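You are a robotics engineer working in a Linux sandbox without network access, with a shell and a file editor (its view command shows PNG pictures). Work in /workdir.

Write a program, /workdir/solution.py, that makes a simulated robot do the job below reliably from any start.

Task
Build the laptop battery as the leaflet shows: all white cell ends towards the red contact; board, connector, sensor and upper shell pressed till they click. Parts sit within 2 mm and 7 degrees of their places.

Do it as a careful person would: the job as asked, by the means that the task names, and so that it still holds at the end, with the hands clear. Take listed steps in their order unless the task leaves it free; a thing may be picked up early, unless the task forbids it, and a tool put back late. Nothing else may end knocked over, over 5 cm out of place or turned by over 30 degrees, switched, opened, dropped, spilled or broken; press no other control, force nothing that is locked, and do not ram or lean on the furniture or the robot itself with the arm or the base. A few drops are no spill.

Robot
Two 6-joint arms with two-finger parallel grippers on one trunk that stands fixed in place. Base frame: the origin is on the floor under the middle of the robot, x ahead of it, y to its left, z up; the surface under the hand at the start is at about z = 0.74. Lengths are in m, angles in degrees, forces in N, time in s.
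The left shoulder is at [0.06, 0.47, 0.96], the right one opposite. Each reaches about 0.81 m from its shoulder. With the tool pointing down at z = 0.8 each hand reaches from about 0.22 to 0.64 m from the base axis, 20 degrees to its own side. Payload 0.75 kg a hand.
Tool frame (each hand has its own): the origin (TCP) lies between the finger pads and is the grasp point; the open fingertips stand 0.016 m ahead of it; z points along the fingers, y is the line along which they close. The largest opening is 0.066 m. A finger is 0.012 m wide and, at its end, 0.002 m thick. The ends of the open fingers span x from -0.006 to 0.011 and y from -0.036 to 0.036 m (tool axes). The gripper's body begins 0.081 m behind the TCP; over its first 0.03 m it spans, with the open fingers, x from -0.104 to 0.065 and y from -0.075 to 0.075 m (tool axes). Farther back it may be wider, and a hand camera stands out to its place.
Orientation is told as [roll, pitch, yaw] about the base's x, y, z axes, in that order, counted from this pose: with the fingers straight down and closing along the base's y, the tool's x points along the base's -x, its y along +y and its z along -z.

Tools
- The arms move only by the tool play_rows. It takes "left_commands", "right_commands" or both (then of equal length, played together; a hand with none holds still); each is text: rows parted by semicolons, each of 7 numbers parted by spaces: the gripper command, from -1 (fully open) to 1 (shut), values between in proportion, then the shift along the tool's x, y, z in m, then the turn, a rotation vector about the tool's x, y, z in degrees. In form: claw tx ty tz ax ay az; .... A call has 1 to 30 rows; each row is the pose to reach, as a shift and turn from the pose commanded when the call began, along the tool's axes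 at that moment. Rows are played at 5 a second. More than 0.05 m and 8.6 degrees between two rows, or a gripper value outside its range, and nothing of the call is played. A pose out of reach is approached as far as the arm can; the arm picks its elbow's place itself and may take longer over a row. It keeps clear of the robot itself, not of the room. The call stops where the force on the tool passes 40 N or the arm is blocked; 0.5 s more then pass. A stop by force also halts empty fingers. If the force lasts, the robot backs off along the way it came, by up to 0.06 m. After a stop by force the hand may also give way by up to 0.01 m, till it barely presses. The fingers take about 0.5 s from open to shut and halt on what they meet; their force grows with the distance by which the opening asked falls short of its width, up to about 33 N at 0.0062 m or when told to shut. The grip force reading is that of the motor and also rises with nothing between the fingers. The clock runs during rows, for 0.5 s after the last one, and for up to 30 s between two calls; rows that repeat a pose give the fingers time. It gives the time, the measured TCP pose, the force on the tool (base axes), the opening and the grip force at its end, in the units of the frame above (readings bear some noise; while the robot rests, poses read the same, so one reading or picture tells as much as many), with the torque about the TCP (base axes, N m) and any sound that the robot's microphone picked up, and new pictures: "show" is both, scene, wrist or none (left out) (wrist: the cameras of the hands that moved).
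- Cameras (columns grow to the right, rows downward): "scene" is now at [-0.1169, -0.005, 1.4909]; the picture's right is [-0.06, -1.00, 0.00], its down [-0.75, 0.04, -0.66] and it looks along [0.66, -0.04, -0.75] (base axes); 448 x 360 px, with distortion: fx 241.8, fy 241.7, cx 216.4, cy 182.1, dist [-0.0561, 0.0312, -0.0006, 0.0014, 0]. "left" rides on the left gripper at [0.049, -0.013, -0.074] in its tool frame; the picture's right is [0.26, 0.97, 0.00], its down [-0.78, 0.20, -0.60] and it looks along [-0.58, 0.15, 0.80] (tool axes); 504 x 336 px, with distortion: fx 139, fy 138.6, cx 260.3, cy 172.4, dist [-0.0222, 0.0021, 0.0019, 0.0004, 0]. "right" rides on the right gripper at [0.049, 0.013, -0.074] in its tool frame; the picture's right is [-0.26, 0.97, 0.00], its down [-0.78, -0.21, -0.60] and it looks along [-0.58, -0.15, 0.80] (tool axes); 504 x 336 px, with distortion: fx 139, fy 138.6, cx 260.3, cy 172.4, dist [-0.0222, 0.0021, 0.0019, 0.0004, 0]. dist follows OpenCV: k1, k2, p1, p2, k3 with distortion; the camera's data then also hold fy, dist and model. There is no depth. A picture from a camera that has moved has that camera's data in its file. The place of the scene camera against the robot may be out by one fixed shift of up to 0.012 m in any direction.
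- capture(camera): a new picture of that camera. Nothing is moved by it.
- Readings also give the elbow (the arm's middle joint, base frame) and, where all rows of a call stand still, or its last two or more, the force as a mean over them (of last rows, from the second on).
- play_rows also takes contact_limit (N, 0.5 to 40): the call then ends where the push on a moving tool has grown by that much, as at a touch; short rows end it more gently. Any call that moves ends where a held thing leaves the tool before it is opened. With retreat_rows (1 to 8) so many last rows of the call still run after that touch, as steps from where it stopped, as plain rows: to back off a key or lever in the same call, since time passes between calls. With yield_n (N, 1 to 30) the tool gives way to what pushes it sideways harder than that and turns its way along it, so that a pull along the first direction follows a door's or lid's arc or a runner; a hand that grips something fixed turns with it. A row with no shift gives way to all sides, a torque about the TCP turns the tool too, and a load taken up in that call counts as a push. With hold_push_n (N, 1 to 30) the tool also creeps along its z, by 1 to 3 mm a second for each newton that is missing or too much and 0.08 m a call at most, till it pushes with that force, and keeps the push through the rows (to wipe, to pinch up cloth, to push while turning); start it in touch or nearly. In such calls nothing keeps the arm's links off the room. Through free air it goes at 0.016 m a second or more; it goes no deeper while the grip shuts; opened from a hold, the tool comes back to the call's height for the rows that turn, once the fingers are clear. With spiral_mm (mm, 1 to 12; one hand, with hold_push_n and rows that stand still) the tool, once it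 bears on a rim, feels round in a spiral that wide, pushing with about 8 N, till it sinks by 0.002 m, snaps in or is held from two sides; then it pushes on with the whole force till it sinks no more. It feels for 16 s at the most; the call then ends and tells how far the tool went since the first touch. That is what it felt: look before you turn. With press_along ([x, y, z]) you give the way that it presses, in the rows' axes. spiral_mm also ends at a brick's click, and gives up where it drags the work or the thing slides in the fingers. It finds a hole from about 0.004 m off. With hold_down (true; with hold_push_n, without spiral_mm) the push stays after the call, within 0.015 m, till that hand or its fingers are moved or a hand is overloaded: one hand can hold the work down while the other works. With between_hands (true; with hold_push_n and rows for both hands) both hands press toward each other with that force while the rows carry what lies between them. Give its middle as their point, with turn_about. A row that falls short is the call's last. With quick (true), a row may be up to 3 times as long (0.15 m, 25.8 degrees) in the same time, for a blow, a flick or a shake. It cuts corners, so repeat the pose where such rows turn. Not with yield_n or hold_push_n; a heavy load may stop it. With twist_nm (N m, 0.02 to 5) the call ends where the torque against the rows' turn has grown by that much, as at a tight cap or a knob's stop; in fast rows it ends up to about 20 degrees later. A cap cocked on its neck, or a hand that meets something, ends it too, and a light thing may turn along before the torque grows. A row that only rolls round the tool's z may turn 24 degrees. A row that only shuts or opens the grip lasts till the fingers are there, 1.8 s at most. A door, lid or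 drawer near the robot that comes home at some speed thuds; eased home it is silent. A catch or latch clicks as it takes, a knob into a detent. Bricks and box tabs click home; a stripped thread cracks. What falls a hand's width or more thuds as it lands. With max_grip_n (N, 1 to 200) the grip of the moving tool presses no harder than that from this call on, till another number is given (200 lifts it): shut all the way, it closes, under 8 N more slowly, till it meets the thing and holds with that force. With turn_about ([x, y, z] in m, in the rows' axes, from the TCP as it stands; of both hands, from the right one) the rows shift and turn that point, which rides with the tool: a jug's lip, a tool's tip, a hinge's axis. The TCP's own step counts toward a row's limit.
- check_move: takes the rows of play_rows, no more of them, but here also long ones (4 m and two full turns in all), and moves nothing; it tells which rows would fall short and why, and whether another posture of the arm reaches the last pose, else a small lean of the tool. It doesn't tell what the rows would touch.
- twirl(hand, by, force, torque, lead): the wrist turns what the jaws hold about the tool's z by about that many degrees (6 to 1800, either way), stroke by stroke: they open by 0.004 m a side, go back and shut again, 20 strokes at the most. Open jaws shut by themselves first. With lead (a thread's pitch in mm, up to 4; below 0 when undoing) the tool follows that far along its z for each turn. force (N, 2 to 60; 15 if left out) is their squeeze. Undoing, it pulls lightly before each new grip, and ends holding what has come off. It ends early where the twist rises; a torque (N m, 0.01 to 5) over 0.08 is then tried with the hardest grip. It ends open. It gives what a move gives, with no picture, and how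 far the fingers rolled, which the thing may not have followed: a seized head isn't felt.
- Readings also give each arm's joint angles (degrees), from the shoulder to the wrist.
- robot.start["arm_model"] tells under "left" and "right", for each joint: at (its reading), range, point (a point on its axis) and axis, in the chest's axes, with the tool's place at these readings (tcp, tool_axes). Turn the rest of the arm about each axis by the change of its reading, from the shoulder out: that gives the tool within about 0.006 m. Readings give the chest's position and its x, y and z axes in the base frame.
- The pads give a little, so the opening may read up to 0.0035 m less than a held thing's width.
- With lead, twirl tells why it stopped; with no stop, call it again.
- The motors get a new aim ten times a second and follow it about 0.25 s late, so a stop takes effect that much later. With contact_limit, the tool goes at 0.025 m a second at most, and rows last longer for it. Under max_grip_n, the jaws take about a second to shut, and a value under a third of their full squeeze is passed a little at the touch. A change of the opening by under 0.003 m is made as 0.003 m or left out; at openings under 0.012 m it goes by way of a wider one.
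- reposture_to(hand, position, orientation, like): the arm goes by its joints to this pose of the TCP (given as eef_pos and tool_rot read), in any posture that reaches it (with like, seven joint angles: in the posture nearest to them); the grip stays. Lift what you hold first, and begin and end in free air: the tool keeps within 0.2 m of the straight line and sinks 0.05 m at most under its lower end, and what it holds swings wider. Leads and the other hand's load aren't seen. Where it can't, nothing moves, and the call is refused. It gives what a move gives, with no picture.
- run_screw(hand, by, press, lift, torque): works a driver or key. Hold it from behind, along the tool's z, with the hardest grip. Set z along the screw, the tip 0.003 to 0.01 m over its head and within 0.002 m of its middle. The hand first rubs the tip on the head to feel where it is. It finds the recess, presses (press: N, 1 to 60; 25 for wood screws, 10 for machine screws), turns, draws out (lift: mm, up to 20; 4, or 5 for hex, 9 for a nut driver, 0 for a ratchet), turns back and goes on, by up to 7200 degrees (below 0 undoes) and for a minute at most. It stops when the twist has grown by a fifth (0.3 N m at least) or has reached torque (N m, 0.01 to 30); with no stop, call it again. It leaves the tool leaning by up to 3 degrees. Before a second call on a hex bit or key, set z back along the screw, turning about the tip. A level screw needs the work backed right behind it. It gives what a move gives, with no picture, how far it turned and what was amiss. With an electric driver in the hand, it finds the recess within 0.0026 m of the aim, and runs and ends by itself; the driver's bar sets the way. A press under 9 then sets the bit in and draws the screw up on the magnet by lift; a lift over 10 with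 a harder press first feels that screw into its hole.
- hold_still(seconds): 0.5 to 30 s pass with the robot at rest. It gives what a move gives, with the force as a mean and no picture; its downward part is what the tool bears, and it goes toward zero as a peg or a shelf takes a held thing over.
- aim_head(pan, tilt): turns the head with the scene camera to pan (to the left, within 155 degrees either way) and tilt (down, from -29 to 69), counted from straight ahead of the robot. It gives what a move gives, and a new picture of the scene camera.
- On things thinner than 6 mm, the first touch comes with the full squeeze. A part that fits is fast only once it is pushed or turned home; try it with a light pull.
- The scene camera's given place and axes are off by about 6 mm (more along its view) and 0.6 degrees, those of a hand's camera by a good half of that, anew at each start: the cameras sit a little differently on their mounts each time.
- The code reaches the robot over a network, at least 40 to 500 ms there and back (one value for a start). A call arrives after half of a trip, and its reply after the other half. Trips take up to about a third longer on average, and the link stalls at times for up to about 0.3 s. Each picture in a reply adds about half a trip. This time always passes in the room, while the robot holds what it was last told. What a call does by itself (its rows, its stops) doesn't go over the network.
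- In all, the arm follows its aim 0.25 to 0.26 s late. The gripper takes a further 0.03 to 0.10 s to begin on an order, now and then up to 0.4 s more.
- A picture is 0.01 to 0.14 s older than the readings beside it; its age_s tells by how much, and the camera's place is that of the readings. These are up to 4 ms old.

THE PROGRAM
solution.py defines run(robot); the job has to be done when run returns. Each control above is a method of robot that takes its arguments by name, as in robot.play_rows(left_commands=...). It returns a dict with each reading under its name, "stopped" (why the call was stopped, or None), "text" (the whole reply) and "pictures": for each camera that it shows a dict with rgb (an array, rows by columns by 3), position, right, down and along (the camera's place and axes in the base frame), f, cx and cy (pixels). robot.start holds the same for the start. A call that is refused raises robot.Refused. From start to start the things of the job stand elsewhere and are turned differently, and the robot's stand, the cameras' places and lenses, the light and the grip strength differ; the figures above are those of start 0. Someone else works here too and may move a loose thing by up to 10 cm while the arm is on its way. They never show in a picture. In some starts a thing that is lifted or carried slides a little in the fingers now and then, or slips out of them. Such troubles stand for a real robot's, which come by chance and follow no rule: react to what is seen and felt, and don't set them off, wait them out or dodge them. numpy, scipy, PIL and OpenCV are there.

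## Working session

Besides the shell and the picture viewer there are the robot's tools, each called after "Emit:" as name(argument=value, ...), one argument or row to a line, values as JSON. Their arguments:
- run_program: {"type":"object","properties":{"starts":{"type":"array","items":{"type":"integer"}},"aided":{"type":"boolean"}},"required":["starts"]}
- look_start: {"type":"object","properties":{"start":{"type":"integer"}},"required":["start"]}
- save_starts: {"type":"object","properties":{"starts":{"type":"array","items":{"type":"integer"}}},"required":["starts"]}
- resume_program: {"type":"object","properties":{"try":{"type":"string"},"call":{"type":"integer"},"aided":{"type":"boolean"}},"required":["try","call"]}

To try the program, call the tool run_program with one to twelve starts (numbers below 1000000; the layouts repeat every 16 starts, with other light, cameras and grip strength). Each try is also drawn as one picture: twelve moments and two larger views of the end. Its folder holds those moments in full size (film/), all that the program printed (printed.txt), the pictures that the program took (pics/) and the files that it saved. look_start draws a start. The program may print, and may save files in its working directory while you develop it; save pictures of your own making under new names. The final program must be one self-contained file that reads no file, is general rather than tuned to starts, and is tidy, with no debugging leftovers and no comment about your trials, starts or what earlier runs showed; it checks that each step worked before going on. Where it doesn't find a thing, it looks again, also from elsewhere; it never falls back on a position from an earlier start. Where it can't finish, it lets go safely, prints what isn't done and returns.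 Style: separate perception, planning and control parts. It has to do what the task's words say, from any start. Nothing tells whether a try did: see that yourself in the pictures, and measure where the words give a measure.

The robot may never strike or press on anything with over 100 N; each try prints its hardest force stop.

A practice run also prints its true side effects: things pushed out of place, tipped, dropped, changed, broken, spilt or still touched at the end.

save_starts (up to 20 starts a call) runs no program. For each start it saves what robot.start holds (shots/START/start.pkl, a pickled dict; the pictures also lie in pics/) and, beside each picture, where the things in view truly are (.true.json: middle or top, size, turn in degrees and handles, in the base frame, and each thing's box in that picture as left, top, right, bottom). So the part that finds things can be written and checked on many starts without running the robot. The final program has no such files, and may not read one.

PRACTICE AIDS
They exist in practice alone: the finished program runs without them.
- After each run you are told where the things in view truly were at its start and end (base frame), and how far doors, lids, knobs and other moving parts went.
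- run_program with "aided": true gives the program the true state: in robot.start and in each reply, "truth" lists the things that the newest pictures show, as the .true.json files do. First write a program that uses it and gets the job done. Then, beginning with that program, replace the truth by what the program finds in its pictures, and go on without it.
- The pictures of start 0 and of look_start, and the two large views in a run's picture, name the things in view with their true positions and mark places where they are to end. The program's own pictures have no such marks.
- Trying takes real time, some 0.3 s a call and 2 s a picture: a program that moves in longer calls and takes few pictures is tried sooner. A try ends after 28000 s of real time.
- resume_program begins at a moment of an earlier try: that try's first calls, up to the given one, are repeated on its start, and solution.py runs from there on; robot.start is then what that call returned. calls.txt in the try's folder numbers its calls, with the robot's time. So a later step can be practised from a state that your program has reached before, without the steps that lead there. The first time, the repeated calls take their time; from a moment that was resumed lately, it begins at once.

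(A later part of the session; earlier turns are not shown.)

Emit:
run_program(
  starts=[194,179,180,170,203,165,166,167,168,169,172,173],
  aided=true,
)

```text
start 194: the program ran to its end; ended at 1435 s after 792 calls; force stops 1, the hardest at 40 N; side effects: none; picture: runs/027_start194/film.png
truly, at the start (base frame, m): minus contact middle [0.328, -0.295, 0.755], turned -89.0 degrees; bridge contact middle [0.329, -0.343, 0.755], turned -89.0 degrees; bridge contact middle [0.394, -0.294, 0.755], turned -89.0 degrees; plus contact middle [0.395, -0.342, 0.755], turned -89.0 degrees; battery cell middle [0.394, 0.054, 0.749], turned 179.0 degrees; battery cell middle [0.282, 0.135, 0.749], turned -77.0 degrees; battery cell middle [0.361, -0.065, 0.749], turned -135.0 degrees; battery cell middle [0.628, -0.053, 0.749], turned -88.0 degrees; battery cell middle [0.34, -0.167, 0.749], turned 152.0 degrees; battery cell middle [0.666, 0.144, 0.749], turned 115.0 degrees; control board middle [0.528, -0.418, 0.743], turned 120.0 degrees; connector middle [0.631, -0.214, 0.743], turned -105.0 degrees; heat sensor middle [0.304, -0.048, 0.743], turned 49.0 degrees; upper battery shell middle [0.533, -0.071, 0.747], turned -86.0 degrees; contact rest middle [0.421, -0.317, 0.745], turned -89.0 degrees; red lead middle [0.352, -0.435, 0.742]
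truly, at the end (base frame, m): minus contact middle [0.443, 0.015, 0.751], turned 90.0 degrees; bridge contact middle [0.443, -0.126, 0.751], turned -90.0 degrees; bridge contact middle [0.443, -0.055, 0.751], turned 90.0 degrees; plus contact middle [0.443, -0.196, 0.751], turned -90.0 degrees; battery cell middle [0.432, -0.02, 0.751], turned -90.0 degrees; battery cell middle [0.454, -0.161, 0.751], turned -90.0 degrees; battery cell middle [0.455, -0.02, 0.751], turned -90.0 degrees; battery cell middle [0.433, -0.09, 0.751], turned -90.0 degrees; battery cell middle [0.454, -0.09, 0.751], turned -90.0 degrees; battery cell middle [0.432, -0.16, 0.751], turned -90.0 degrees; control board middle [0.469, -0.039, 0.751], turned 90.0 degrees; connector middle [0.469, -0.145, 0.754], turned 90.0 degrees; heat sensor middle [0.47, -0.181, 0.751], turned 90.0 degrees; upper battery shell middle [0.448, -0.09, 0.756], turned -90.0 degrees; red lead middle [0.352, -0.435, 0.742]; contact rest middle [0.421, -0.317, 0.745], turned -89.0 degrees
The battery is built.

start 179: the program ran to its end; ended at 2401 s after 1282 calls; force stops 0; side effects: pack cell4 is still touched; picture: runs/027_start179/film.png
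truly, at the start (base frame, m): minus contact middle [0.373, -0.139, 0.755], turned -83.0 degrees; bridge contact middle [0.379, -0.187, 0.755], turned -83.0 degrees; bridge contact middle [0.439, -0.131, 0.755], turned -83.0 degrees; plus contact middle [0.444, -0.179, 0.755], turned -83.0 degrees; battery cell middle [0.288, 0.158, 0.749], turned 178.0 degrees; battery cell middle [0.287, 0.2, 0.749], turned -171.0 degrees; battery cell middle [0.364, 0.16, 0.749], turned -99.0 degrees; battery cell middle [0.301, 0.098, 0.749], turned -38.0 degrees; battery cell middle [0.353, -0.004, 0.749], turned 69.0 degrees; battery cell middle [0.591, 0.201, 0.749], turned 49.0 degrees; control board middle [0.638, -0.129, 0.743], turned -87.0 degrees; connector middle [0.291, -0.022, 0.743], turned -45.0 degrees; heat sensor middle [0.311, -0.214, 0.743], turned -175.0 degrees; upper battery shell middle [0.578, 0.053, 0.747], turned -93.0 degrees; lower battery shell middle [0.448, 0.06, 0.746], turned -90.0 degrees; cell rest middle [0.448, 0.27, 0.745], turned -90.0 degrees
truly, at the end (base frame, m): minus contact middle [0.441, 0.165, 0.754], turned 91.0 degrees; bridge contact middle [0.43, 0.02, 0.75], turned 0.0 degrees; bridge contact middle [0.441, 0.095, 0.754], turned 90.0 degrees; plus contact middle [0.442, -0.047, 0.754], turned 89.0 degrees; battery cell middle [0.452, -0.004, 0.753], turned -90.0 degrees; battery cell middle [0.287, 0.2, 0.749], turned -171.0 degrees; battery cell middle [0.452, 0.061, 0.753], turned -90.0 degrees; battery cell middle [0.452, 0.13, 0.753], turned -90.0 degrees; battery cell middle [0.419, -0.053, 0.778], turned -88.0 degrees; battery cell middle [0.591, 0.201, 0.749], turned 49.0 degrees; control board middle [0.467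, 0.111, 0.752], turned 90.0 degrees; connector middle [0.468, 0.005, 0.755], turned 91.0 degrees; heat sensor middle [0.467, -0.031, 0.752], turned 90.0 degrees; upper battery shell middle [0.578, 0.053, 0.747], turned -93.0 degrees; contact rest middle [0.467, -0.153, 0.745], turned -83.0 degrees; lower battery shell middle [0.445, 0.06, 0.748], turned -90.0 degrees
out of time

start 180: the program ran to its end; ended at 1298 s after 693 calls; force stops 0; side effects: none; picture: runs/027_start180/film.png
truly, at the start (base frame, m): minus contact middle [0.382, -0.047, 0.755], turned -88.0 degrees; bridge contact middle [0.384, -0.095, 0.755], turned -88.0 degrees; bridge contact middle [0.448, -0.045, 0.755], turned -88.0 degrees; plus contact middle [0.45, -0.093, 0.755], turned -88.0 degrees; battery cell middle [0.61, 0.256, 0.749], turned 149.0 degrees; battery cell middle [0.278, 0.34, 0.749], turned 63.0 degrees; battery cell middle [0.358, 0.288, 0.749], turned -180.0 degrees; battery cell middle [0.595, 0.343, 0.749], turned 56.0 degrees; battery cell middle [0.583, 0.048, 0.749], turned -107.0 degrees; battery cell middle [0.605, 0.174, 0.749], turned 164.0 degrees; control board middle [0.501, -0.174, 0.743], turned 22.0 degrees; connector middle [0.396, 0.191, 0.743], turned -84.0 degrees; heat sensor middle [0.452, -0.016, 0.749], turned 162.0 degrees; upper battery shell middle [0.316, 0.14, 0.747], turned 78.0 degrees; cell rest middle [0.448, 0.37, 0.745], turned -90.0 degrees; red lead middle [0.352, -0.185, 0.742]
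truly, at the end (base frame, m): connector middle [0.47, 0.105, 0.754], turned 90.0 degrees; upper battery shell middle [0.448, 0.16, 0.756], turned -90.0 degrees; blue lead middle [0.352, -0.425, 0.742]; yellow lead middle [0.352, -0.305, 0.742]; cell rest middle [0.447, 0.37, 0.745], turned -90.0 degrees; wide blue plug middle [0.45, -0.4, 0.744], turned -90.0 degrees; slim yellow plug middle [0.45, -0.33, 0.744], turned -90.0 degrees; slim blue plug middle [0.45, -0.45, 0.744], turned -90.0 degrees; wide yellow plug middle [0.45, -0.28, 0.744], turned -90.0 degrees; red lead middle [0.352, -0.185, 0.742]; white tray middle [0.418, 0.55, 0.757], turned -90.0 degrees; slim red plug middle [0.45, -0.21, 0.744], turned -90.0 degrees; black phone middle [0.603, -0.406, 0.816], turned -90.0 degrees; lower battery shell middle [0.448, 0.16, 0.746], turned -90.0 degrees; pink phone middle [0.603, -0.324, 0.816], turned -90.0 degrees; green phone middle [0.603, -0.488, 0.816], turned -90.0 degrees
The battery is built.

start 170: the program ran to its end; ended at 1335 s after 669 calls; force stops 1, the hardest at 40 N; side effects: none; picture: runs/027_start170/film.png
truly, at the start (base frame, m): minus contact middle [0.412, -0.136, 0.755], turned -92.0 degrees; bridge contact middle [0.41, -0.184, 0.755], turned -92.0 degrees; bridge contact middle [0.478, -0.138, 0.755], turned -92.0 degrees; plus contact middle [0.476, -0.186, 0.755], turned -92.0 degrees; battery cell middle [0.376, 0.098, 0.749], turned 21.0 degrees; battery cell middle [0.438, 0.27, 0.755], turned 90.0 degrees; battery cell middle [0.436, -0.035, 0.749], turned 94.0 degrees; battery cell middle [0.388, 0.153, 0.749], turned -167.0 degrees; battery cell middle [0.326, 0.247, 0.749],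 turned 51.0 degrees; battery cell middle [0.411, 0.194, 0.749], turned 174.0 degrees; control board middle [0.339, -0.1, 0.743], turned -86.0 degrees; connector middle [0.351, -0.009, 0.743], turned -1.0 degrees; heat sensor middle [0.361, 0.041, 0.743], turned -45.0 degrees; upper battery shell middle [0.63, 0.049, 0.747], turned -88.0 degrees; contact rest middle [0.503, -0.163, 0.745], turned -92.0 degrees; red lead middle [0.402, -0.285, 0.742]
truly, at the end (base frame, m): connector middle [0.519, 0.005, 0.754], turned 91.0 degrees; upper battery shell middle [0.498, 0.06, 0.756], turned -90.0 degrees; yellow lead middle [0.402, -0.405, 0.742]; red lead middle [0.402, -0.285, 0.742]; blue lead middle [0.402, -0.525, 0.742]; white tray middle [0.468, 0.45, 0.757], turned -90.0 degrees; wide yellow plug middle [0.5, -0.38, 0.744], turned -90.0 degrees; slim yellow plug middle [0.5, -0.43, 0.744], turned -90.0 degrees; slim red plug middle [0.5, -0.31, 0.744], turned -90.0 degrees; cell rest middle [0.498, 0.27, 0.745], turned -90.0 degrees; wide blue plug middle [0.5, -0.5, 0.744], turned -90.0 degrees; wide red plug middle [0.5, -0.26, 0.744], turned -90.0 degrees; slim blue plug middle [0.5, -0.55, 0.744], turned -90.0 degrees; pink phone middle [0.653, -0.424, 0.816], turned -90.0 degrees; contact rest middle [0.503, -0.163, 0.745], turned -92.0 degrees; white phone middle [0.653, -0.342, 0.816], turned -90.0 degrees
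The battery is built.

start 203: the program ran to its end; ended at 1659 s after 808 calls; force stops 1, the hardest at 40 N; side effects: none; picture: runs/027_start203/film.png
truly, at the start (base frame, m): minus contact middle [0.405, -0.114, 0.755], turned -98.0 degrees; bridge contact middle [0.399, -0.162, 0.755], turned -98.0 degrees; bridge contact middle [0.471, -0.124, 0.755], turned -98.0 degrees; plus contact middle [0.464, -0.171, 0.755], turned -98.0 degrees; battery cell middle [0.355, 0.105, 0.749], turned 2.0 degrees; battery cell middle [0.644, 0.218, 0.752], turned 153.0 degrees; battery cell middle [0.437, 0.101, 0.749], turned -84.0 degrees; battery cell middle [0.331, 0.295, 0.749], turned 178.0 degrees; battery cell middle [0.4, -0.01, 0.749], turned 124.0 degrees; battery cell middle [0.71, 0.33, 0.749], turned 96.0 degrees; control board middle [0.645, -0.131, 0.747], turned -139.0 degrees; connector middle [0.423, 0.174, 0.743], turned 65.0 degrees; heat sensor middle [0.356, -0.279, 0.743], turned -1.0 degrees; upper battery shell middle [0.592, 0.063, 0.747], turned -92.0 degrees; red lead middle [0.402, -0.285, 0.742]; contact rest middle [0.493, -0.151, 0.745], turned -98.0 degrees
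truly, at the end (base frame, m): minus contact middle [0.495, 0.167, 0.753], turned -91.0 degrees; bridge contact middle [0.495, 0.095, 0.753], turned 90.0 degrees; bridge contact middle [0.496, 0.025, 0.753], turned -90.0 degrees; battery cell middle [0.355, 0.105, 0.749], turned 2.0 degrees; battery cell middle [0.644, 0.218, 0.752], turned 153.0 degrees; battery cell middle [0.437, 0.101, 0.749], turned -84.0 degrees; battery cell middle [0.331, 0.295, 0.749], turned 178.0 degrees; battery cell middle [0.4, -0.01, 0.749], turned 124.0 degrees; battery cell middle [0.71, 0.33, 0.749], turned 96.0 degrees; control board middle [0.521, 0.112, 0.756], turned 90.0 degrees; connector middle [0.521, 0.006, 0.759], turned 89.0 degrees; upper battery shell middle [0.592, 0.063, 0.747], turned -92.0 degrees; yellow lead middle [0.402, -0.405, 0.742]; red lead middle [0.405, -0.285, 0.742]; white tray middle [0.468, 0.45, 0.757], turned -90.0 degrees; blue lead middle [0.402, -0.525, 0.742]
Stopped: the heat sensor could not be fitted.
Not done: heat sensor, battery cell, battery cell, battery cell, battery cell, battery cell, battery cell, upper battery shell.

start 165: the program ran to its end; ended at 1406 s after 824 calls; force stops 0; side effects: none; picture: runs/027_start165/film.png
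truly, at the start (base frame, m): minus contact middle [0.361, -0.184, 0.755], turned -91.0 degrees; bridge contact middle [0.36, -0.232, 0.755], turned -91.0 degrees; bridge contact middle [0.427, -0.185, 0.755], turned -91.0 degrees; plus contact middle [0.426, -0.233, 0.755], turned -91.0 degrees; battery cell middle [0.462, 0.156, 0.749], turned 174.0 degrees; battery cell middle [0.303, 0.125, 0.749], turned -135.0 degrees; battery cell middle [0.638, 0.151, 0.749], turned -122.0 degrees; battery cell middle [0.468, 0.22, 0.755], turned -90.0 degrees; battery cell middle [0.324, 0.024, 0.749], turned 117.0 degrees; battery cell middle [0.658, 0.283, 0.749], turned 115.0 degrees; control board middle [0.344, -0.068, 0.743], turned 135.0 degrees; connector middle [0.322, -0.261, 0.748], turned 171.0 degrees; heat sensor middle [0.393, -0.142, 0.743], turned 67.0 degrees; upper battery shell middle [0.565, -0.016, 0.747], turned -74.0 degrees; contact rest middle [0.452, -0.209, 0.745], turned -91.0 degrees; wide red plug middle [0.45, -0.31, 0.744], turned -90.0 degrees
truly, at the end (base frame, m): upper battery shell middle [0.448, 0.01, 0.756], turned -90.0 degrees; red lead middle [0.352, -0.335, 0.742]; yellow lead middle [0.352, -0.455, 0.742]; white tray middle [0.418, 0.4, 0.757], turned -90.0 degrees; slim red plug middle [0.45, -0.36, 0.744], turned -90.0 degrees; wide yellow plug middle [0.45, -0.43, 0.744], turned -90.0 degrees; wide red plug middle [0.45, -0.31, 0.744], turned -90.0 degrees; slim yellow plug middle [0.45, -0.48, 0.744], turned -90.0 degrees; blue lead middle [0.352, -0.575, 0.742]; cell rest middle [0.448, 0.22, 0.745], turned -90.0 degrees; wide blue plug middle [0.45, -0.55, 0.744], turned -90.0 degrees; contact rest middle [0.453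, -0.209, 0.745], turned -91.0 degrees; white phone middle [0.603, -0.392, 0.816], turned -90.0 degrees; pink phone middle [0.603, -0.474, 0.816], turned -90.0 degrees; slim blue plug middle [0.45, -0.6, 0.744], turned -90.0 degrees; dust brush middle [0.598, 0.4, 0.782], turned -90.0 degrees
The battery is built.

start 166: the program ran to its end; ended at 1404 s after 623 calls; force stops 0; side effects: none; picture: runs/027_start166/film.png
truly, at the start (base frame, m): minus contact middle [0.352, -0.071, 0.755], turned -92.0 degrees; bridge contact middle [0.35, -0.118, 0.755], turned -92.0 degrees; bridge contact middle [0.417, -0.073, 0.755], turned -92.0 degrees; plus contact middle [0.416, -0.121, 0.755], turned -92.0 degrees; battery cell middle [0.312, 0.343, 0.749], turned 102.0 degrees; battery cell middle [0.483, 0.254, 0.749], turned -6.0 degrees; battery cell middle [0.433, 0.329, 0.755], turned 92.0 degrees; battery cell middle [0.623, 0.329, 0.749], turned -92.0 degrees; battery cell middle [0.304, 0.116, 0.749], turned -51.0 degrees; battery cell middle [0.379, 0.125, 0.749], turned 114.0 degrees; control board middle [0.334, 0.032, 0.743], turned -33.0 degrees; connector middle [0.571, 0.247, 0.743], turned -17.0 degrees; heat sensor middle [0.502, -0.187, 0.743], turned 65.0 degrees; upper battery shell middle [0.549, 0.103, 0.747], turned -88.0 degrees; contact rest middle [0.443, -0.098, 0.745], turned -92.0 degrees; red lead middle [0.352, -0.235, 0.742]
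truly, at the end (base frame, m): connector middle [0.469, 0.055, 0.754], turned 91.0 degrees; upper battery shell middle [0.448, 0.11, 0.756], turned -90.0 degrees; yellow lead middle [0.352, -0.355, 0.742]; blue lead middle [0.352, -0.475, 0.742]; slim yellow plug middle [0.45, -0.38, 0.744], turned -90.0 degrees; cell rest middle [0.453, 0.33, 0.745], turned -88.0 degrees; wide yellow plug middle [0.451, -0.33, 0.744], turned -90.0 degrees; wide blue plug middle [0.451, -0.45, 0.744], turned -90.0 degrees; red lead middle [0.352, -0.235, 0.742]; white tray middle [0.418, 0.5, 0.757], turned -90.0 degrees; slim blue plug middle [0.45, -0.5, 0.744], turned -90.0 degrees; slim red plug middle [0.45, -0.26, 0.744], turned -90.0 degrees; wide red plug middle [0.451, -0.21, 0.744], turned -90.0 degrees; pink phone middle [0.603, -0.374, 0.816], turned -90.0 degrees; black phone middle [0.603, -0.456, 0.816], turned -90.0 degrees; white phone middle [0.603, -0.292, 0.816], turned -90.0 degrees
The battery is built.

start 167: the program ran to its end; ended at 1106 s after 587 calls; force stops 0; side effects: none; picture: runs/027_start167/film.png
truly, at the start (base frame, m): minus contact middle [0.301, -0.192, 0.755], turned -93.0 degrees; bridge contact middle [0.299, -0.24, 0.755], turned -93.0 degrees; bridge contact middle [0.367, -0.195, 0.755], turned -93.0 degrees; plus contact middle [0.365, -0.243, 0.755], turned -93.0 degrees; battery cell middle [0.332, 0.126, 0.749], turned -13.0 degrees; battery cell middle [0.355, 0.074, 0.749], turned -16.0 degrees; battery cell middle [0.428, 0.22, 0.755], turned 90.0 degrees; battery cell middle [0.46, 0.151, 0.749], turned 4.0 degrees; battery cell middle [0.298, 0.246, 0.752], turned 156.0 degrees; battery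 cell middle [0.626, 0.199, 0.749], turned 137.0 degrees; control board middle [0.331, -0.064, 0.743], turned 95.0 degrees; connector middle [0.598, -0.253, 0.743], turned -139.0 degrees; upper battery shell middle [0.603, -0.014, 0.747], turned -89.0 degrees; contact rest middle [0.392, -0.22, 0.745], turned -93.0 degrees; red lead middle [0.352, -0.335, 0.742]; wide red plug middle [0.451, -0.31, 0.744], turned -90.0 degrees
truly, at the end (base frame, m): minus contact middle [0.442, 0.115, 0.751], turned 90.0 degrees; bridge contact middle [0.443, -0.025, 0.751], turned -90.0 degrees; bridge contact middle [0.443, 0.045, 0.751], turned -90.0 degrees; plus contact middle [0.444, -0.095, 0.751], turned -90.0 degrees; battery cell middle [0.455, -0.059, 0.751], turned -89.0 degrees; battery cell middle [0.454, 0.081, 0.751], turned -90.0 degrees; battery cell middle [0.454, 0.01, 0.751], turned -90.0 degrees; battery cell middle [0.432, 0.01, 0.751], turned -90.0 degrees; battery cell middle [0.432, 0.081, 0.751], turned -90.0 degrees; battery cell middle [0.432, -0.06, 0.751], turned -90.0 degrees; control board middle [0.469, 0.061, 0.751], turned 90.0 degrees; connector middle [0.47, -0.045, 0.754], turned 90.0 degrees; heat sensor middle [0.47, -0.081, 0.751], turned 90.0 degrees; upper battery shell middle [0.448, 0.01, 0.756], turned -90.0 degrees; red lead middle [0.352, -0.335, 0.742]; yellow lead middle [0.352, -0.455, 0.742]
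The battery is built.

start 168: the program ran to its end; ended at 1322 s after 663 calls; force stops 0; side effects: none; picture: runs/027_start168/film.png
truly, at the start (base frame, m): minus contact middle [0.424, -0.251, 0.755], turned -87.0 degrees; bridge contact middle [0.427, -0.299, 0.755], turned -87.0 degrees; bridge contact middle [0.49, -0.248, 0.755], turned -87.0 degrees; plus contact middle [0.492, -0.296, 0.755], turned -87.0 degrees; battery cell middle [0.335, 0.21, 0.755], turned 6.0 degrees; battery cell middle [0.311, -0.014, 0.749], turned 157.0 degrees; battery cell middle [0.465, 0.104, 0.749], turned -180.0 degrees; battery cell middle [0.338, 0.116, 0.754], turned 70.0 degrees; battery cell middle [0.287, 0.07, 0.749], turned 110.0 degrees; battery cell middle [0.623, 0.219, 0.749], turned 1.0 degrees; control board middle [0.31, -0.278, 0.743], turned 168.0 degrees; connector middle [0.328, -0.145, 0.743], turned -117.0 degrees; heat sensor middle [0.619, -0.171, 0.743], turned -116.0 degrees; upper battery shell middle [0.566, -0.02, 0.747], turned 90.0 degrees; red lead middle [0.352, -0.385, 0.742]; wide red plug middle [0.451, -0.36, 0.744], turned -90.0 degrees
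truly, at the end (base frame, m): bridge contact middle [0.443, -0.005, 0.751], turned 89.0 degrees; plus contact middle [0.443, -0.144, 0.751], turned -90.0 degrees; battery cell middle [0.432, 0.03, 0.751], turned -90.0 degrees; battery cell middle [0.432, -0.039, 0.751], turned -90.0 degrees; battery cell middle [0.454, -0.109, 0.751], turned -90.0 degrees; battery cell middle [0.432, -0.109, 0.751], turned -90.0 degrees; control board middle [0.47, 0.012, 0.751], turned 90.0 degrees; upper battery shell middle [0.448, -0.039, 0.756], turned -90.0 degrees; red lead middle [0.352, -0.385, 0.742]; white tray middle [0.418, 0.35, 0.757], turned -90.0 degrees; yellow lead middle [0.352, -0.505, 0.742]; wide red plug middle [0.451, -0.36, 0.744], turned -90.0 degrees; slim red plug middle [0.45, -0.41, 0.744], turned -90.0 degrees; wide yellow plug middle [0.451, -0.48, 0.744], turned -90.0 degrees; slim yellow plug middle [0.45, -0.53, 0.744], turned -90.0 degrees; contact rest middle [0.517, -0.27, 0.745], turned -87.0 degrees
The battery is built.

start 169: the program ran to its end; ended at 1365 s after 786 calls; force stops 0; side effects: none; picture: runs/027_start169/film.png
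truly, at the start (base frame, m): minus contact middle [0.406, -0.231, 0.755], turned -90.0 degrees; bridge contact middle [0.406, -0.279, 0.755], turned -90.0 degrees; plus contact middle [0.472, -0.279, 0.755], turned -90.0 degrees; battery cell middle [0.372, 0.184, 0.755], turned -90.0 degrees; battery cell middle [0.399, -0.036, 0.749], turned -122.0 degrees; battery cell middle [0.418, -0.136, 0.749], turned -64.0 degrees; battery cell middle [0.662, 0.082, 0.749], turned 6.0 degrees; battery cell middle [0.654, 0.164, 0.749], turned 131.0 degrees; battery cell middle [0.408, 0.063, 0.749], turned 162.0 degrees; control board middle [0.658, -0.239, 0.743], turned 60.0 degrees; connector middle [0.338, 0.057, 0.743], turned 146.0 degrees; heat sensor middle [0.398, -0.384, 0.743], turned 179.0 degrees; upper battery shell middle [0.661, -0.062, 0.747], turned -80.0 degrees; red lead middle [0.402, -0.385, 0.742]; yellow lead middle [0.402, -0.505, 0.742]; wide red plug middle [0.5, -0.36, 0.744], turned -90.0 degrees
truly, at the end (base frame, m): bridge contact middle [0.494, -0.005, 0.751], turned 90.0 degrees; bridge contact middle [0.494, -0.075, 0.751], turned 90.0 degrees; plus contact middle [0.494, -0.145, 0.751], turned -91.0 degrees; battery cell middle [0.505, -0.11, 0.751], turned -90.0 degrees; battery cell middle [0.505, -0.04, 0.751], turned -90.0 degrees; battery cell middle [0.482, -0.11, 0.751], turned -90.0 degrees; battery cell middle [0.482, -0.041, 0.751], turned -90.0 degrees; battery cell middle [0.483, 0.03, 0.751], turned -90.0 degrees; connector middle [0.52, -0.095, 0.754], turned 91.0 degrees; heat sensor middle [0.519, -0.131, 0.751], turned 90.0 degrees; upper battery shell middle [0.498, -0.04, 0.756], turned -90.0 degrees; red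 lead middle [0.402, -0.385, 0.742]; yellow lead middle [0.402, -0.505, 0.742]; white tray middle [0.468, 0.35, 0.757], turned -90.0 degrees; wide red plug middle [0.5, -0.36, 0.744], turned -90.0 degrees; slim red plug middle [0.5, -0.41, 0.744], turned -90.0 degrees
The battery is built.

start 172: the program ran to its end; ended at 1292 s after 625 calls; force stops 0; side effects: none; picture: runs/027_start172/film.png
truly, at the start (base frame, m): minus contact middle [0.34, -0.241, 0.755], turned -81.0 degrees; bridge contact middle [0.348, -0.289, 0.755], turned -81.0 degrees; bridge contact middle [0.405, -0.231, 0.755], turned -81.0 degrees; plus contact middle [0.413, -0.278, 0.755], turned -81.0 degrees; battery cell middle [0.297, -0.008, 0.749], turned 89.0 degrees; battery cell middle [0.274, 0.142, 0.749], turned -80.0 degrees; battery cell middle [0.329, 0.069, 0.749], turned -151.0 degrees; battery cell middle [0.673, 0.179, 0.749], turned -157.0 degrees; battery cell middle [0.508, 0.17, 0.755], turned -90.0 degrees; battery cell middle [0.453, 0.116, 0.755], turned 118.0 degrees; control board middle [0.359, -0.041, 0.743], turned 111.0 degrees; connector middle [0.342, -0.195, 0.747], turned 46.0 degrees; heat sensor middle [0.596, -0.219, 0.743], turned 26.0 degrees; upper battery shell middle [0.566, -0.026, 0.747], turned -101.0 degrees; contact rest middle [0.435, -0.25, 0.745], turned -81.0 degrees; cell rest middle [0.448, 0.17, 0.745], turned -90.0 degrees
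truly, at the end (base frame, m): bridge contact middle [0.444, -0.075, 0.751], turned 90.0 degrees; battery cell middle [0.455, -0.039, 0.751], turned -90.0 degrees; battery cell middle [0.454, -0.11, 0.751], turned -90.0 degrees; battery cell middle [0.433, -0.11, 0.751], turned -90.0 degrees; battery cell middle [0.432, 0.031, 0.751], turned -90.0 degrees; control board middle [0.469, 0.011, 0.751], turned 90.0 degrees; connector middle [0.47, -0.095, 0.754], turned 89.0 degrees; upper battery shell middle [0.448, -0.04, 0.756], turned -90.0 degrees; red lead middle [0.352, -0.385, 0.742]; white tray middle [0.418, 0.35, 0.757], turned -90.0 degrees; yellow lead middle [0.352, -0.505, 0.742]; wide red plug middle [0.45, -0.36, 0.744], turned -90.0 degrees; slim red plug middle [0.45, -0.41, 0.744], turned -90.0 degrees; wide yellow plug middle [0.45, -0.48, 0.744], turned -90.0 degrees; contact rest middle [0.435, -0.25, 0.745], turned -81.0 degrees; slim yellow plug middle [0.45, -0.53, 0.744], turned -90.0 degrees
The battery is built.

start 173: the program ran to its end; ended at 1164 s after 595 calls; force stops 0; side effects: none; picture: runs/027_start173/film.png
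truly, at the start (base frame, m): minus contact middle [0.392, -0.208, 0.755], turned -102.0 degrees; bridge contact middle [0.382, -0.255, 0.755], turned -102.0 degrees; bridge contact middle [0.456, -0.221, 0.755], turned -102.0 degrees; plus contact middle [0.447, -0.268, 0.755], turned -102.0 degrees; battery cell middle [0.308, 0.223, 0.749], turned -148.0 degrees; battery cell middle [0.409, 0.126, 0.755], turned -28.0 degrees; battery cell middle [0.31, -0.064, 0.749], turned 128.0 degrees; battery cell middle [0.374, -0.003, 0.749], turned 101.0 degrees; battery cell middle [0.585, 0.098, 0.749], turned 179.0 degrees; battery cell middle [0.305, 0.039, 0.749], turned 136.0 degrees; control board middle [0.535, -0.208, 0.749], turned 127.0 degrees; connector middle [0.611, -0.255, 0.748], turned 47.0 degrees; heat sensor middle [0.384, -0.074, 0.743], turned -68.0 degrees; upper battery shell middle [0.563, -0.04, 0.747], turned -90.0 degrees; cell rest middle [0.448, 0.17, 0.745], turned -90.0 degrees; lower battery shell middle [0.448, -0.04, 0.746], turned -90.0 degrees
truly, at the end (base frame, m): minus contact middle [0.443, 0.065, 0.751], turned 90.0 degrees; bridge contact middle [0.443, -0.076, 0.751], turned -90.0 degrees; bridge contact middle [0.443, -0.005, 0.751], turned 90.0 degrees; battery cell middle [0.433, -0.04, 0.751], turned -90.0 degrees; battery cell middle [0.432, 0.03, 0.751], turned -90.0 degrees; battery cell middle [0.454, -0.04, 0.751], turned -90.0 degrees; battery cell middle [0.454, -0.11, 0.751], turned -90.0 degrees; battery cell middle [0.432, -0.111, 0.751], turned -90.0 degrees; battery cell middle [0.455, 0.03, 0.751], turned -90.0 degrees; control board middle [0.469, 0.011, 0.751], turned 90.0 degrees; connector middle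 [0.47, -0.096, 0.754], turned 89.0 degrees; heat sensor middle [0.47, -0.131, 0.751], turned 90.0 degrees; upper battery shell middle [0.448, -0.04, 0.756], turned -90.0 degrees; red lead middle [0.352, -0.385, 0.742]; white tray middle [0.418, 0.351, 0.757], turned -90.0 degrees; yellow lead middle [0.352, -0.505, 0.742]
The battery is built.
```

```bash
cd /workdir; grep -c creep runs/027*/log.txt; grep -h creep runs/027*/log.txt | sed 's/.*\[\(.*\)\]$/\1/' | awk '{print $3}' | sort -n | awk '{a[NR]=$1} END{print NR, a[1],a[2],a[3],a[4],a[5],a[6],a[7],a[8],a[int(NR*.01)],a[int(NR*.05)],a[int(NR/2)],a[NR]}'; grep -E "pop|MEND|STOPPED|TROUBLE|CAME" runs/027*/log.txt | grep -v "start179\|start203" | cut -c10-170
```

```text
runs/027_start165/log.txt:48
runs/027_start166/log.txt:66
runs/027_start167/log.txt:81
runs/027_start168/log.txt:85
runs/027_start169/log.txt:104
runs/027_start170/log.txt:46
runs/027_start172/log.txt:53
runs/027_start173/log.txt:26
runs/027_start179/log.txt:66
runs/027_start180/log.txt:102
runs/027_start194/log.txt:108
runs/027_start203/log.txt:104
889 -6.6 -4.3 -4.0 -3.1 -3.0 -3.0 -3.0 -2.9 -2.9 -2.0 -0.2 12.2
start169/log.txt:[602 1040] TROUBLE the fingers do not get to the battery cell
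start170/log.txt:[33 132] TROUBLE the minus contact is not where it was seen
start170/log.txt:[567 1129] STOPPED stopped in row 4 (left hand): the force on the tool passed its limit at 40 N (the readings are from after the stop); the comm
start170/log.txt:[567 1129] TROUBLE the left arm was stopped
start172/log.txt:[176 401] TROUBLE the control board is not where it was seen
start180/log.txt:[204 419] TROUBLE the right hand has touched something
start194/log.txt:[573 1055] TROUBLE the fingers do not get to the battery cell
start194/log.txt:[594 1086] STOPPED stopped in row 3 (left hand): the force on the tool passed its limit at 40 N (the readings are from after the stop); the comm
start194/log.txt:[594 1086] TROUBLE the left arm was stopped
start194/log.txt:[598 1091] TROUBLE the battery cell cannot be picked up
start194/log.txt:[633 1153] TROUBLE the fingers do not get to the battery cell
start194/log.txt:[653 1176] TROUBLE the fingers do not get to the battery cell
start194/log.txt:[663 1192] TROUBLE the battery cell is not where it was seen
start194/log.txt:[705 1274] TROUBLE the fingers do not get to the battery cell
```

```bash
cd /workdir && grep -v "fit .* shell\|truth\|pins\|window\|creep" runs/027_start179/log.txt | grep -E "STEP|TROUBLE|STOPPED|SOUND|review|CAME|MEND|inspect" | cut -c1-170 | head -70
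```

```text
[33 104] === STEP 0 minus contact cpu 42
[84 226] review minus contact [0.1 0.0 1.2 0.2 0.0 1.2] True
[84 226] === STEP 1 bridge contact cpu 54
[128 316] review bridge contact [0.1 0.1 0.6 0.3 0.1 0.6] True
[128 316] === STEP 2 bridge contact cpu 64
[179 415] review bridge contact [-0.1 -0.1 0.9 0.1 -0.1 0.8] True
[179 415] === STEP 3 plus contact cpu 74
[213 477] review plus contact [-0.2 -0.1 0.6 -0.1 -0.1 0.8] True
[213 477] === STEP 4 control board cpu 78
[285 616] SOUND ['heard: snap']
[289 622] === STEP 5 connector cpu 91
[535 1037] TROUBLE the connector does not find its slot
[614 1171] SOUND ['heard: snap']
[618 1178] === STEP 6 heat sensor cpu 139
[700 1319] SOUND ['heard: snap']
[704 1325] === STEP 7 battery cell cpu 149
[722 1367] review battery cell [0.9 -0.1 -2.0 0.2 -0.1 0.4] True
[722 1367] === STEP 8 battery cell cpu 156
[741 1408] review battery cell [-0.6 0.1 -0.8 -0.5 0.1 0.6] True
[741 1408] === STEP 9 battery cell cpu 162
[759 1448] review battery cell [-0.7 0.8 4.4 -1.3 0.8 4.3] True
[774 1476] review battery cell [2.2 2.6 3.3 0.7 2.6 4.6] True
[784 1512] TROUBLE the battery cell is not where it was seen
[859 1642] TROUBLE the battery cell does not find its slot
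[977 1848] TROUBLE the battery cell does not find its slot
[1042 1948] TROUBLE the battery cell does not find its slot
[1139 2140] TROUBLE the battery cell does not find its slot
[1214 2271] TROUBLE the battery cell does not find its slot
[1282 2399] TROUBLE the battery cell does not find its slot
```

```bash
cd /workdir && sed -n '/STEP 5/,/STEP 7/p' runs/027_start179/log.txt | grep -v "pins\|window\|creep" | cut -c1-150 | awk 'NR<=150'
```

```text
[289 622] === STEP 5 connector cpu 91
[289 622] plan connector 3.8 (right,False) (left,True) [285.0 -10.0 743.0]
[298 643]  fit 144 lying connector agr 0.41 len 314 [-0.0 -2.9 -0.8 -1.2 -0.1 2.8] share 0.49 [-12.3 0.0]
[298 643]    truth lying err [1.0 -0.9 -0.8] tool [1.1 -1.2 -0.0] start off 2.2 tilt 90 
[298 643]  fit 145 lying connector agr 0.41 len 314 [-0.0 -2.9 -0.8 -0.7 0.1 3.2] share 0.49 [-12.3 0.0]
[298 643]    truth lying err [1.0 -0.9 -0.8] tool [1.0 -1.1 -0.1] start off 2.2 tilt 90 
[298 643] plan connector 3.8 (right,False) (left,True) [285.0 -12.9 742.2]
[305 656]  fit 146 lying connector agr 0.49 len 163 [-1.1 -0.7 0.7 -0.7 1.6 -0.2] share 0.77 [0.0 -12.3]
[305 656]    truth lying err [-0.2 -1.6 -0.1] tool [1.2 -1.0 0.1] start off 1.5 tilt 90 
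[305 656]  fit 147 lying connector agr 0.49 len 165 [-1.0 -0.6 -0.3 -0.2 0.3 -0.2] share 0.77 [0.0 -12.3]
[305 656]    truth lying err [-0.0 -1.5 -0.3] tool [1.1 -1.0 0.3] start off 1.3 tilt 90 
[309 662]  fit 148 lying connector agr 0.47 len 358 [-0.1 0.1 0.1 -0.6 0.7 0.0] share 0.59 [0.0 -12.3]
[309 662]    truth lying err [-0.1 -1.4 -0.1] tool [1.1 -1.0 0.1] start off 1.5 tilt 90 
[309 662]  fit 149 lying connector agr 0.47 len 359 [-0.0 0.1 -0.2 -0.5 0.6 0.0] share 0.59 [0.0 -12.3]
[309 662]    truth lying err [-0.0 -1.4 -0.2] tool [1.0 -1.0 0.2] start off 1.5 tilt 90 
[315 670] at the grasp right [0.8 0.6 0.2]
[316 672] gap 32.8 of 34.0
[317 674]  fit 150 held connector agr 0.36 len 217 [-2.1 -0.0 0.2 -0.4 0.7 -0.4] share 0.53 [0.0 -17.2]
[317 674]    truth held err [-0.0 -0.9 -0.5] tool [0.7 -0.6 0.5] start off 2.9 tilt 90 
[317 674] plan connector 3.5 (right,False) (left,True) [286.0 -10.9 767.5]
[321 683]  fit 151 held connector agr 0.32 len 210 [0.0 0.0 -0.1 0.0 1.9 -0.2] share 0.82 [0.0 -22.5]
[321 683]    truth held err [0.1 0.1 -0.3] tool [-0.1 0.2 0.3] start off 0.4 tilt 63 
[323 689]  fit 152 offered connector agr 0.47 len 419 [-0.8 0.7 0.2 2.1 0.9 -0.1] share 0.87 [0.0 -22.5]
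[323 689]    truth offered err [-0.2 -0.6 -1.0] tool [0.3 0.6 0.9] start off 1.3 tilt 63 
[324 691]  fit 153 offered connector agr 0.47 len 843 [0.0 -0.2 -0.5 1.0 0.2 -0.4] share 0.84 [0.0 -28.5]
[324 691]    truth offered err [-0.3 -0.2 -0.6] tool [0.3 0.4 0.4] start off 1.1 tilt 63 
[329 698] at the grasp left [0.2 -0.8 0.8]
[330 700] gap 5.2 of 6.0
[334 709]  fit 154 held connector agr 0.30 len 123 [-0.6 -0.1 0.3 0.5 -0.1 0.0] share 0.65 [0.0 -34.5]
[334 709]    truth held err [0.1 0.4 -0.8] tool [-0.2 0.9 0.0] start off 1.2 tilt 63 
[334 709] plan connector 1.0 (left,False) [368.1 -16.6 829.2]
[335 714]  fit 155 shell left agr 0.37 len 2546 [-0.6 -0.1 0.6 0.4 -1.3 -0.2]
[335 714]  fit 156 held connector agr 0.29 len 122 [0.3 -0.1 0.1 -0.3 -0.4 -0.1] share 0.51 [0.0 -40.6]
[335 714]    truth held err [0.3 -1.0 -0.1] tool [-0.9 0.2 0.4] start off 1.2 tilt 11 
[336 717]  fit 157 shell left agr 0.37 len 2666 [0.2 -0.1 0.0 0.5 -0.9 -0.3]
[336 717]  fit 158 held connector agr 0.27 len 124 [0.1 0.0 0.0 -0.2 -0.6 -0.2] share 0.13 [0.0]
[336 717]    truth held err [0.8 -0.7 -0.0] tool [-0.7 0.8 0.1] start off 1.0 tilt 0 
[338 721] felt toe 8.5 heel 8.7 back 4.1 across -2.2 error -0.5
[341 725]  fit 159 shell left agr 0.39 len 2647 [0.7 -0.8 -0.0 0.4 -0.2 -0.1]
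[341 725]  fit 160 held connector agr 0.23 len 122 [0.1 -0.1 0.1 0.2 -0.9 -0.0] share 0.18 [0.0]
[341 725]    truth held err [0.3 -0.3 -0.5] tool [-0.1 0.3 0.5] start off 0.6 tilt 10 
[344 730] hover toe 12.1 heel 18.0 back 1.8 across 0.4
[345 732] dip toe 5.0 heel 11.0 back 1.3 across 0.8 wanted 2.2
[346 733] slide toe 3.4 heel 9.3 back -0.5 across 0.6
[347 735] heel toe 6.3 heel 8.1 back 0.6 across 0.9
[348 736] slide toe 5.8 heel 11.5 back -0.7 across 0.9
[349 738] heel toe 9.4 heel 11.1 back -3.3 across 3.7
[351 741]  fit 161 shell left agr 0.38 len 2669 [-0.4 -1.3 0.6 -0.0 -0.8 -0.3]
[352 743]  fit 162 shell left agr 0.38 len 2670 [-0.4 -1.2 0.6 -0.0 -0.9 -0.3]
[352 743]  fit 163 held connector agr 0.24 len 123 [0.1 0.1 -0.2 -0.0 -0.8 0.0] share 0.08 [0.0]
[352 743]    truth held err [-0.5 -0.8 -0.5] tool [-0.7 -0.5 0.6] start off 1.3 tilt 1 
[355 749] levelling 5 toe 9.1 heel 9.0 back 3.4 across -2.9
[356 750] levelling 8 toe 9.0 heel 8.9 back 3.4 across -3.0
[356 750] felt toe 9.0 heel 8.9 back 3.4 across -3.0 error -0.1
[359 755]  fit 164 shell left agr 0.40 len 2603 [-0.3 -0.1 0.6 0.4 -0.6 -0.4]
[359 755]  fit 165 held connector agr 0.30 len 122 [-0.1 -0.0 0.0 0.3 -1.1 0.1] share 0.31 [0.0]
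[359 755]    truth held err [-0.5 -0.2 -0.4] tool [-0.1 -0.5 0.4] start off 0.7 tilt 10 
[361 758] hover toe 12.2 heel 17.9 back 3.6 across -0.3
[362 760] dip toe 8.6 heel 14.7 back 5.6 across -0.8 wanted 2.2
[364 763]  fit 166 shell left agr 0.39 len 2582 [1.3 -1.0 -0.2 0.6 0.2 -0.5]
[365 766]  fit 167 shell left agr 0.37 len 2705 [1.2 -0.8 -0.3 0.3 -1.0 0.0]
[365 766]  fit 168 held connector agr 0.28 len 124 [0.7 -0.0 0.0 -0.1 1.2 -0.0] share 0.19 [0.0]
[365 766]    truth held err [-0.1 0.8 -0.1] tool [0.8 -0.1 0.0] start off 0.2 tilt 1 
[371 774] levelling 5 toe 9.3 heel 8.7 back 0.8 across -4.4
[372 776] levelling 8 toe 9.2 heel 8.6 back 1.0 across -4.2
[372 776] felt toe 9.2 heel 8.6 back 1.0 across -4.2 error -0.1
[375 781]  fit 169 shell left agr 0.39 len 2601 [0.5 -0.9 0.2 0.4 -0.4 -0.3]
[375 781]  fit 170 held connector agr 0.30 len 122 [-0.7 -0.0 -0.2 0.2 -1.5 -0.0] share 0.33 [0.0]
[375 781]    truth held err [-1.1 0.3 -0.7] tool [0.5 -1.1 0.6] start off 1.9 tilt 11 
[378 785] hover toe 12.0 heel 18.0 back 2.4 across 0.7
[379 787] dip toe 4.3 heel 10.3 back 0.6 across 0.7 wanted 2.2
[380 788] slide toe 3.9 heel 9.7 back -0.8 across 0.1
[381 790] heel toe 9.8 heel 11.6 back -0.0 across 2.5
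[382 791] slide toe 9.5 heel 15.3 back 0.0 across 2.5
[383 793] heel toe 10.0 heel 11.7 back -5.1 across 7.0
[385 796]  fit 171 shell left agr 0.39 len 2697 [-0.4 -0.6 0.4 0.0 -0.7 -0.1]
[386 799]  fit 172 shell left agr 0.38 len 2721 [-0.4 -0.6 0.5 0.5 -1.0 -0.5]
[386 799]  fit 173 held connector agr 0.30 len 122 [-0.1 0.0 -0.1 0.0 -1.1 0.0] share 0.09 [0.0]
[386 799]    truth held err [-0.4 -0.6 -0.6] tool [-0.5 -0.4 0.7] start off 1.0 tilt 0 
[392 808] levelling 5 toe 9.8 heel 9.6 back 1.6 across -6.4
[393 810] levelling 8 toe 14.1 heel 14.1 back 2.2 across -6.0
[393 810] felt toe 14.1 heel 14.1 back 2.2 across -6.0 error 5.0
[396 814]  fit 174 shell left agr 0.39 len 2658 [-0.3 -0.4 0.0 0.7 -0.9 -0.4]
[396 814]  fit 175 held connector agr 0.32 len 120 [-0.0 0.0 0.1 -0.7 -0.1 0.0] share 0.26 [0.0]
[396 814]    truth held err [-0.2 -1.0 0.1] tool [-1.0 -0.2 0.2] start off 1.0 tilt 9 
[399 819] hover toe 12.1 heel 18.1 back 4.7 across -0.7
[400 821] dip toe 8.4 heel 14.4 back 5.0 across -0.0 wanted 2.2
[402 824]  fit 176 shell left agr 0.41 len 2622 [0.7 -0.4 0.2 0.1 -0.2 0.3]
[403 826]  fit 177 shell left agr 0.40 len 2671 [-0.2 0.3 0.3 0.1 -0.6 -0.7]
[403 826]  fit 178 held connector agr 0.32 len 120 [-0.1 0.1 -0.1 0.1 -0.6 0.1] share 0.33 [0.0]
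[403 826]    truth held err [-0.1 -1.4 -0.4] tool [-1.4 -0.1 0.5] start off 1.4 tilt 7 
[409 837] levelling 5 toe 19.7 heel 17.7 back -15.7 across -18.3
[410 838] levelling 8 toe 19.9 heel 17.7 back -15.3 across -19.5
[410 838] felt toe 19.9 heel 17.7 back -15.3 across -19.5 error 9.8
[413 843]  fit 179 shell left agr 0.39 len 2647 [1.0 -1.1 0.1 0.2 -0.4 0.2]
[413 843]  fit 180 held connector agr 0.34 len 121 [0.3 -0.0 0.2 -0.4 1.4 0.0] share 0.24 [0.0]
[413 843]    truth held err [-0.7 0.2 -1.0] tool [0.5 -0.7 1.0] start off 1.0 tilt 6 
[417 849] hover toe 11.5 heel 17.4 back 4.7 across -1.2
[418 851] dip toe 8.7 heel 14.9 back 7.2 across 3.5 wanted 2.2
[420 854]  fit 181 shell left agr 0.41 len 2636 [-0.0 -0.0 0.0 0.1 -0.4 -0.3]
[421 856]  fit 182 shell left agr 0.36 len 2705 [0.5 -0.2 0.1 0.0 -0.5 -0.4]
[421 856]  fit 183 held connector agr 0.35 len 122 [-0.1 0.0 -0.1 0.4 -0.2 0.2] share 0.24 [0.0]
[421 856]    truth held err [-0.7 -0.3 -0.4] tool [-0.2 -0.7 0.4] start off 0.9 tilt 4 
[427 866] levelling 5 toe 13.6 heel 13.2 back -1.2 across -6.9
[428 867] levelling 8 toe 16.1 heel 15.7 back -0.5 across -5.8
[428 867] felt toe 16.1 heel 15.7 back -0.5 across -5.8 error 6.9
[431 872]  fit 184 shell left agr 0.40 len 2632 [-0.7 -0.1 0.6 0.3 -0.8 -0.0]
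[431 872]  fit 185 held connector agr 0.32 len 122 [0.1 -0.0 0.1 -0.2 0.7 -0.1] share 0.27 [0.0]
[431 872]    truth held err [-0.0 -0.2 -0.0] tool [-0.2 -0.0 0.1] start off 0.3 tilt 7 
[435 877] hover toe 9.3 heel 14.8 back 3.0 across 0.7
[436 879] dip toe 3.5 heel 9.6 back 4.6 across 0.5 wanted 2.2
[437 880] slide toe 4.0 heel 10.0 back 3.3 across 0.6
[438 882] slide toe 4.0 heel 9.9 back 3.2 across -0.2
[439 884] slide toe 3.9 heel 9.7 back 2.9 across -0.4
[440 885] heel toe 5.4 heel 7.0 back 2.9 across -0.1
[441 886] heel toe 6.2 heel 7.7 back 2.6 across -0.5
[442 888] heel toe 7.4 heel 8.9 back 2.3 across 0.3
[443 889] level toe 15.7 heel 16.0 back 2.5 across 3.5
[444 891]  fit 186 shell left agr 0.39 len 2706 [0.2 -0.8 -0.0 -0.1 -0.5 -0.3]
[444 891]  fit 187 held connector agr 0.34 len 125 [0.6 0.1 0.0 0.0 1.6 0.1] share 0.25 [0.0]
[444 891]    truth held err [-0.2 -1.0 -0.5] tool [-0.9 -0.2 0.6] start off 1.7 tilt 7 
[444 891] down toe 11.5 heel 11.0 back 0.8 across 2.5
[449 898]  fit 188 shell left agr 0.42 len 2642 [0.3 0.5 -0.2 0.0 -0.1 0.3]
[449 898]  fit 189 held connector agr 0.34 len 122 [-0.9 0.0 -0.5 0.2 -1.5 -0.3] share 0.16 [0.0]
[449 898]    truth held err [0.2 -0.3 -0.7] tool [-0.3 0.2 0.7] start off 1.5 tilt 0 
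[449 898] down toe 8.4 heel 9.6 back 3.7 across 2.8
[454 905]  fit 190 shell left agr 0.40 len 2655 [0.0 -0.1 0.1 -0.1 -0.8 -0.1]
[454 905]  fit 191 held connector agr 0.35 len 104 [-0.1 0.0 -0.1 -0.1 -0.8 0.0] share 0.13 [0.0]
[454 905]    truth held err [-0.5 -0.4 -1.1] tool [-0.2 -0.5 1.2] start off 1.5 tilt 0 
[454 905] down toe 8.0 heel 9.1 back 5.8 across -0.8
[459 913]  fit 192 shell left agr 0.36 len 2705 [-0.6 1.5 0.7 0.1 -0.5 -0.3]
[459 913]  fit 193 held connector agr 0.34 len 123 [-0.1 0.0 -0.1 -0.2 -0.7 0.3] share 0.07 [0.0]
[459 913]    truth held err [0.7 -0.7 -1.7] tool [-0.5 0.7 1.7] start off 2.0 tilt 2 
[459 913] down toe 13.9 heel 14.2 back -1.3 across -0.8
[461 916]  fit 194 shell left agr 0.35 len 2677 [0.5 2.3 0.7 1.3 -0.0 0.5]
[461 916]  fit 195 held connector agr 0.31 len 123 [0.2 0.0 -0.3 -0.5 -0.1 -0.2] share 0.09 [0.0]
[461 916]    truth held err [0.9 -0.8 -0.9] tool [-0.8 0.9 0.9] start off 1.8 tilt 7 
[467 927] levelling 5 toe 23.4 heel 22.1 back -13.6 across -9.0
[468 928] levelling 8 toe 23.5 heel 22.2 back -13.8 across -9.0
[468 928] felt toe 23.5 heel 22.2 back -13.8 across -9.0 error 13.8
[471 934]  fit 196 shell left agr 0.38 len 2815 [-0.0 0.4 -0.3 0.1 -0.6 -0.4]
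[471 934]  fit 197 held connector agr 0.24 len 125 [0.1 0.0 -0.0 -0.1 0.4 0.1] share 0.24 [0.0]
[471 934]    truth held err [0.9 -0.2 -0.5] tool [-0.1 1.0 0.6] start off 1.1 tilt 8 
[475 939] hover toe 12.0 heel 18.0 back 5.9 across -3.9
[476 941] dip toe 8.0 heel 14.1 back 5.6 across -2.9 wanted 2.2
[478 944]  fit 198 shell left agr 0.37 len 2584 [0.6 -0.0 0.9 0.2 0.0 0.3]
[479 947]  fit 199 shell left agr 0.36 len 2512 [0.5 0.5 0.1 0.1 -0.3 -0.5]
[479 947]  fit 200 held connector agr 0.26 len 126 [0.0 -0.0 -0.2 0.7 -0.3 -0.2] share 0.30 [0.0]
[479 947]    truth held err [1.2 -0.1 -0.1] tool [-0.1 1.2 0.1] start off 1.3 tilt 7 
[485 957] levelling 5 toe 13.4 heel 11.5 back -12.6 across -17.0
```

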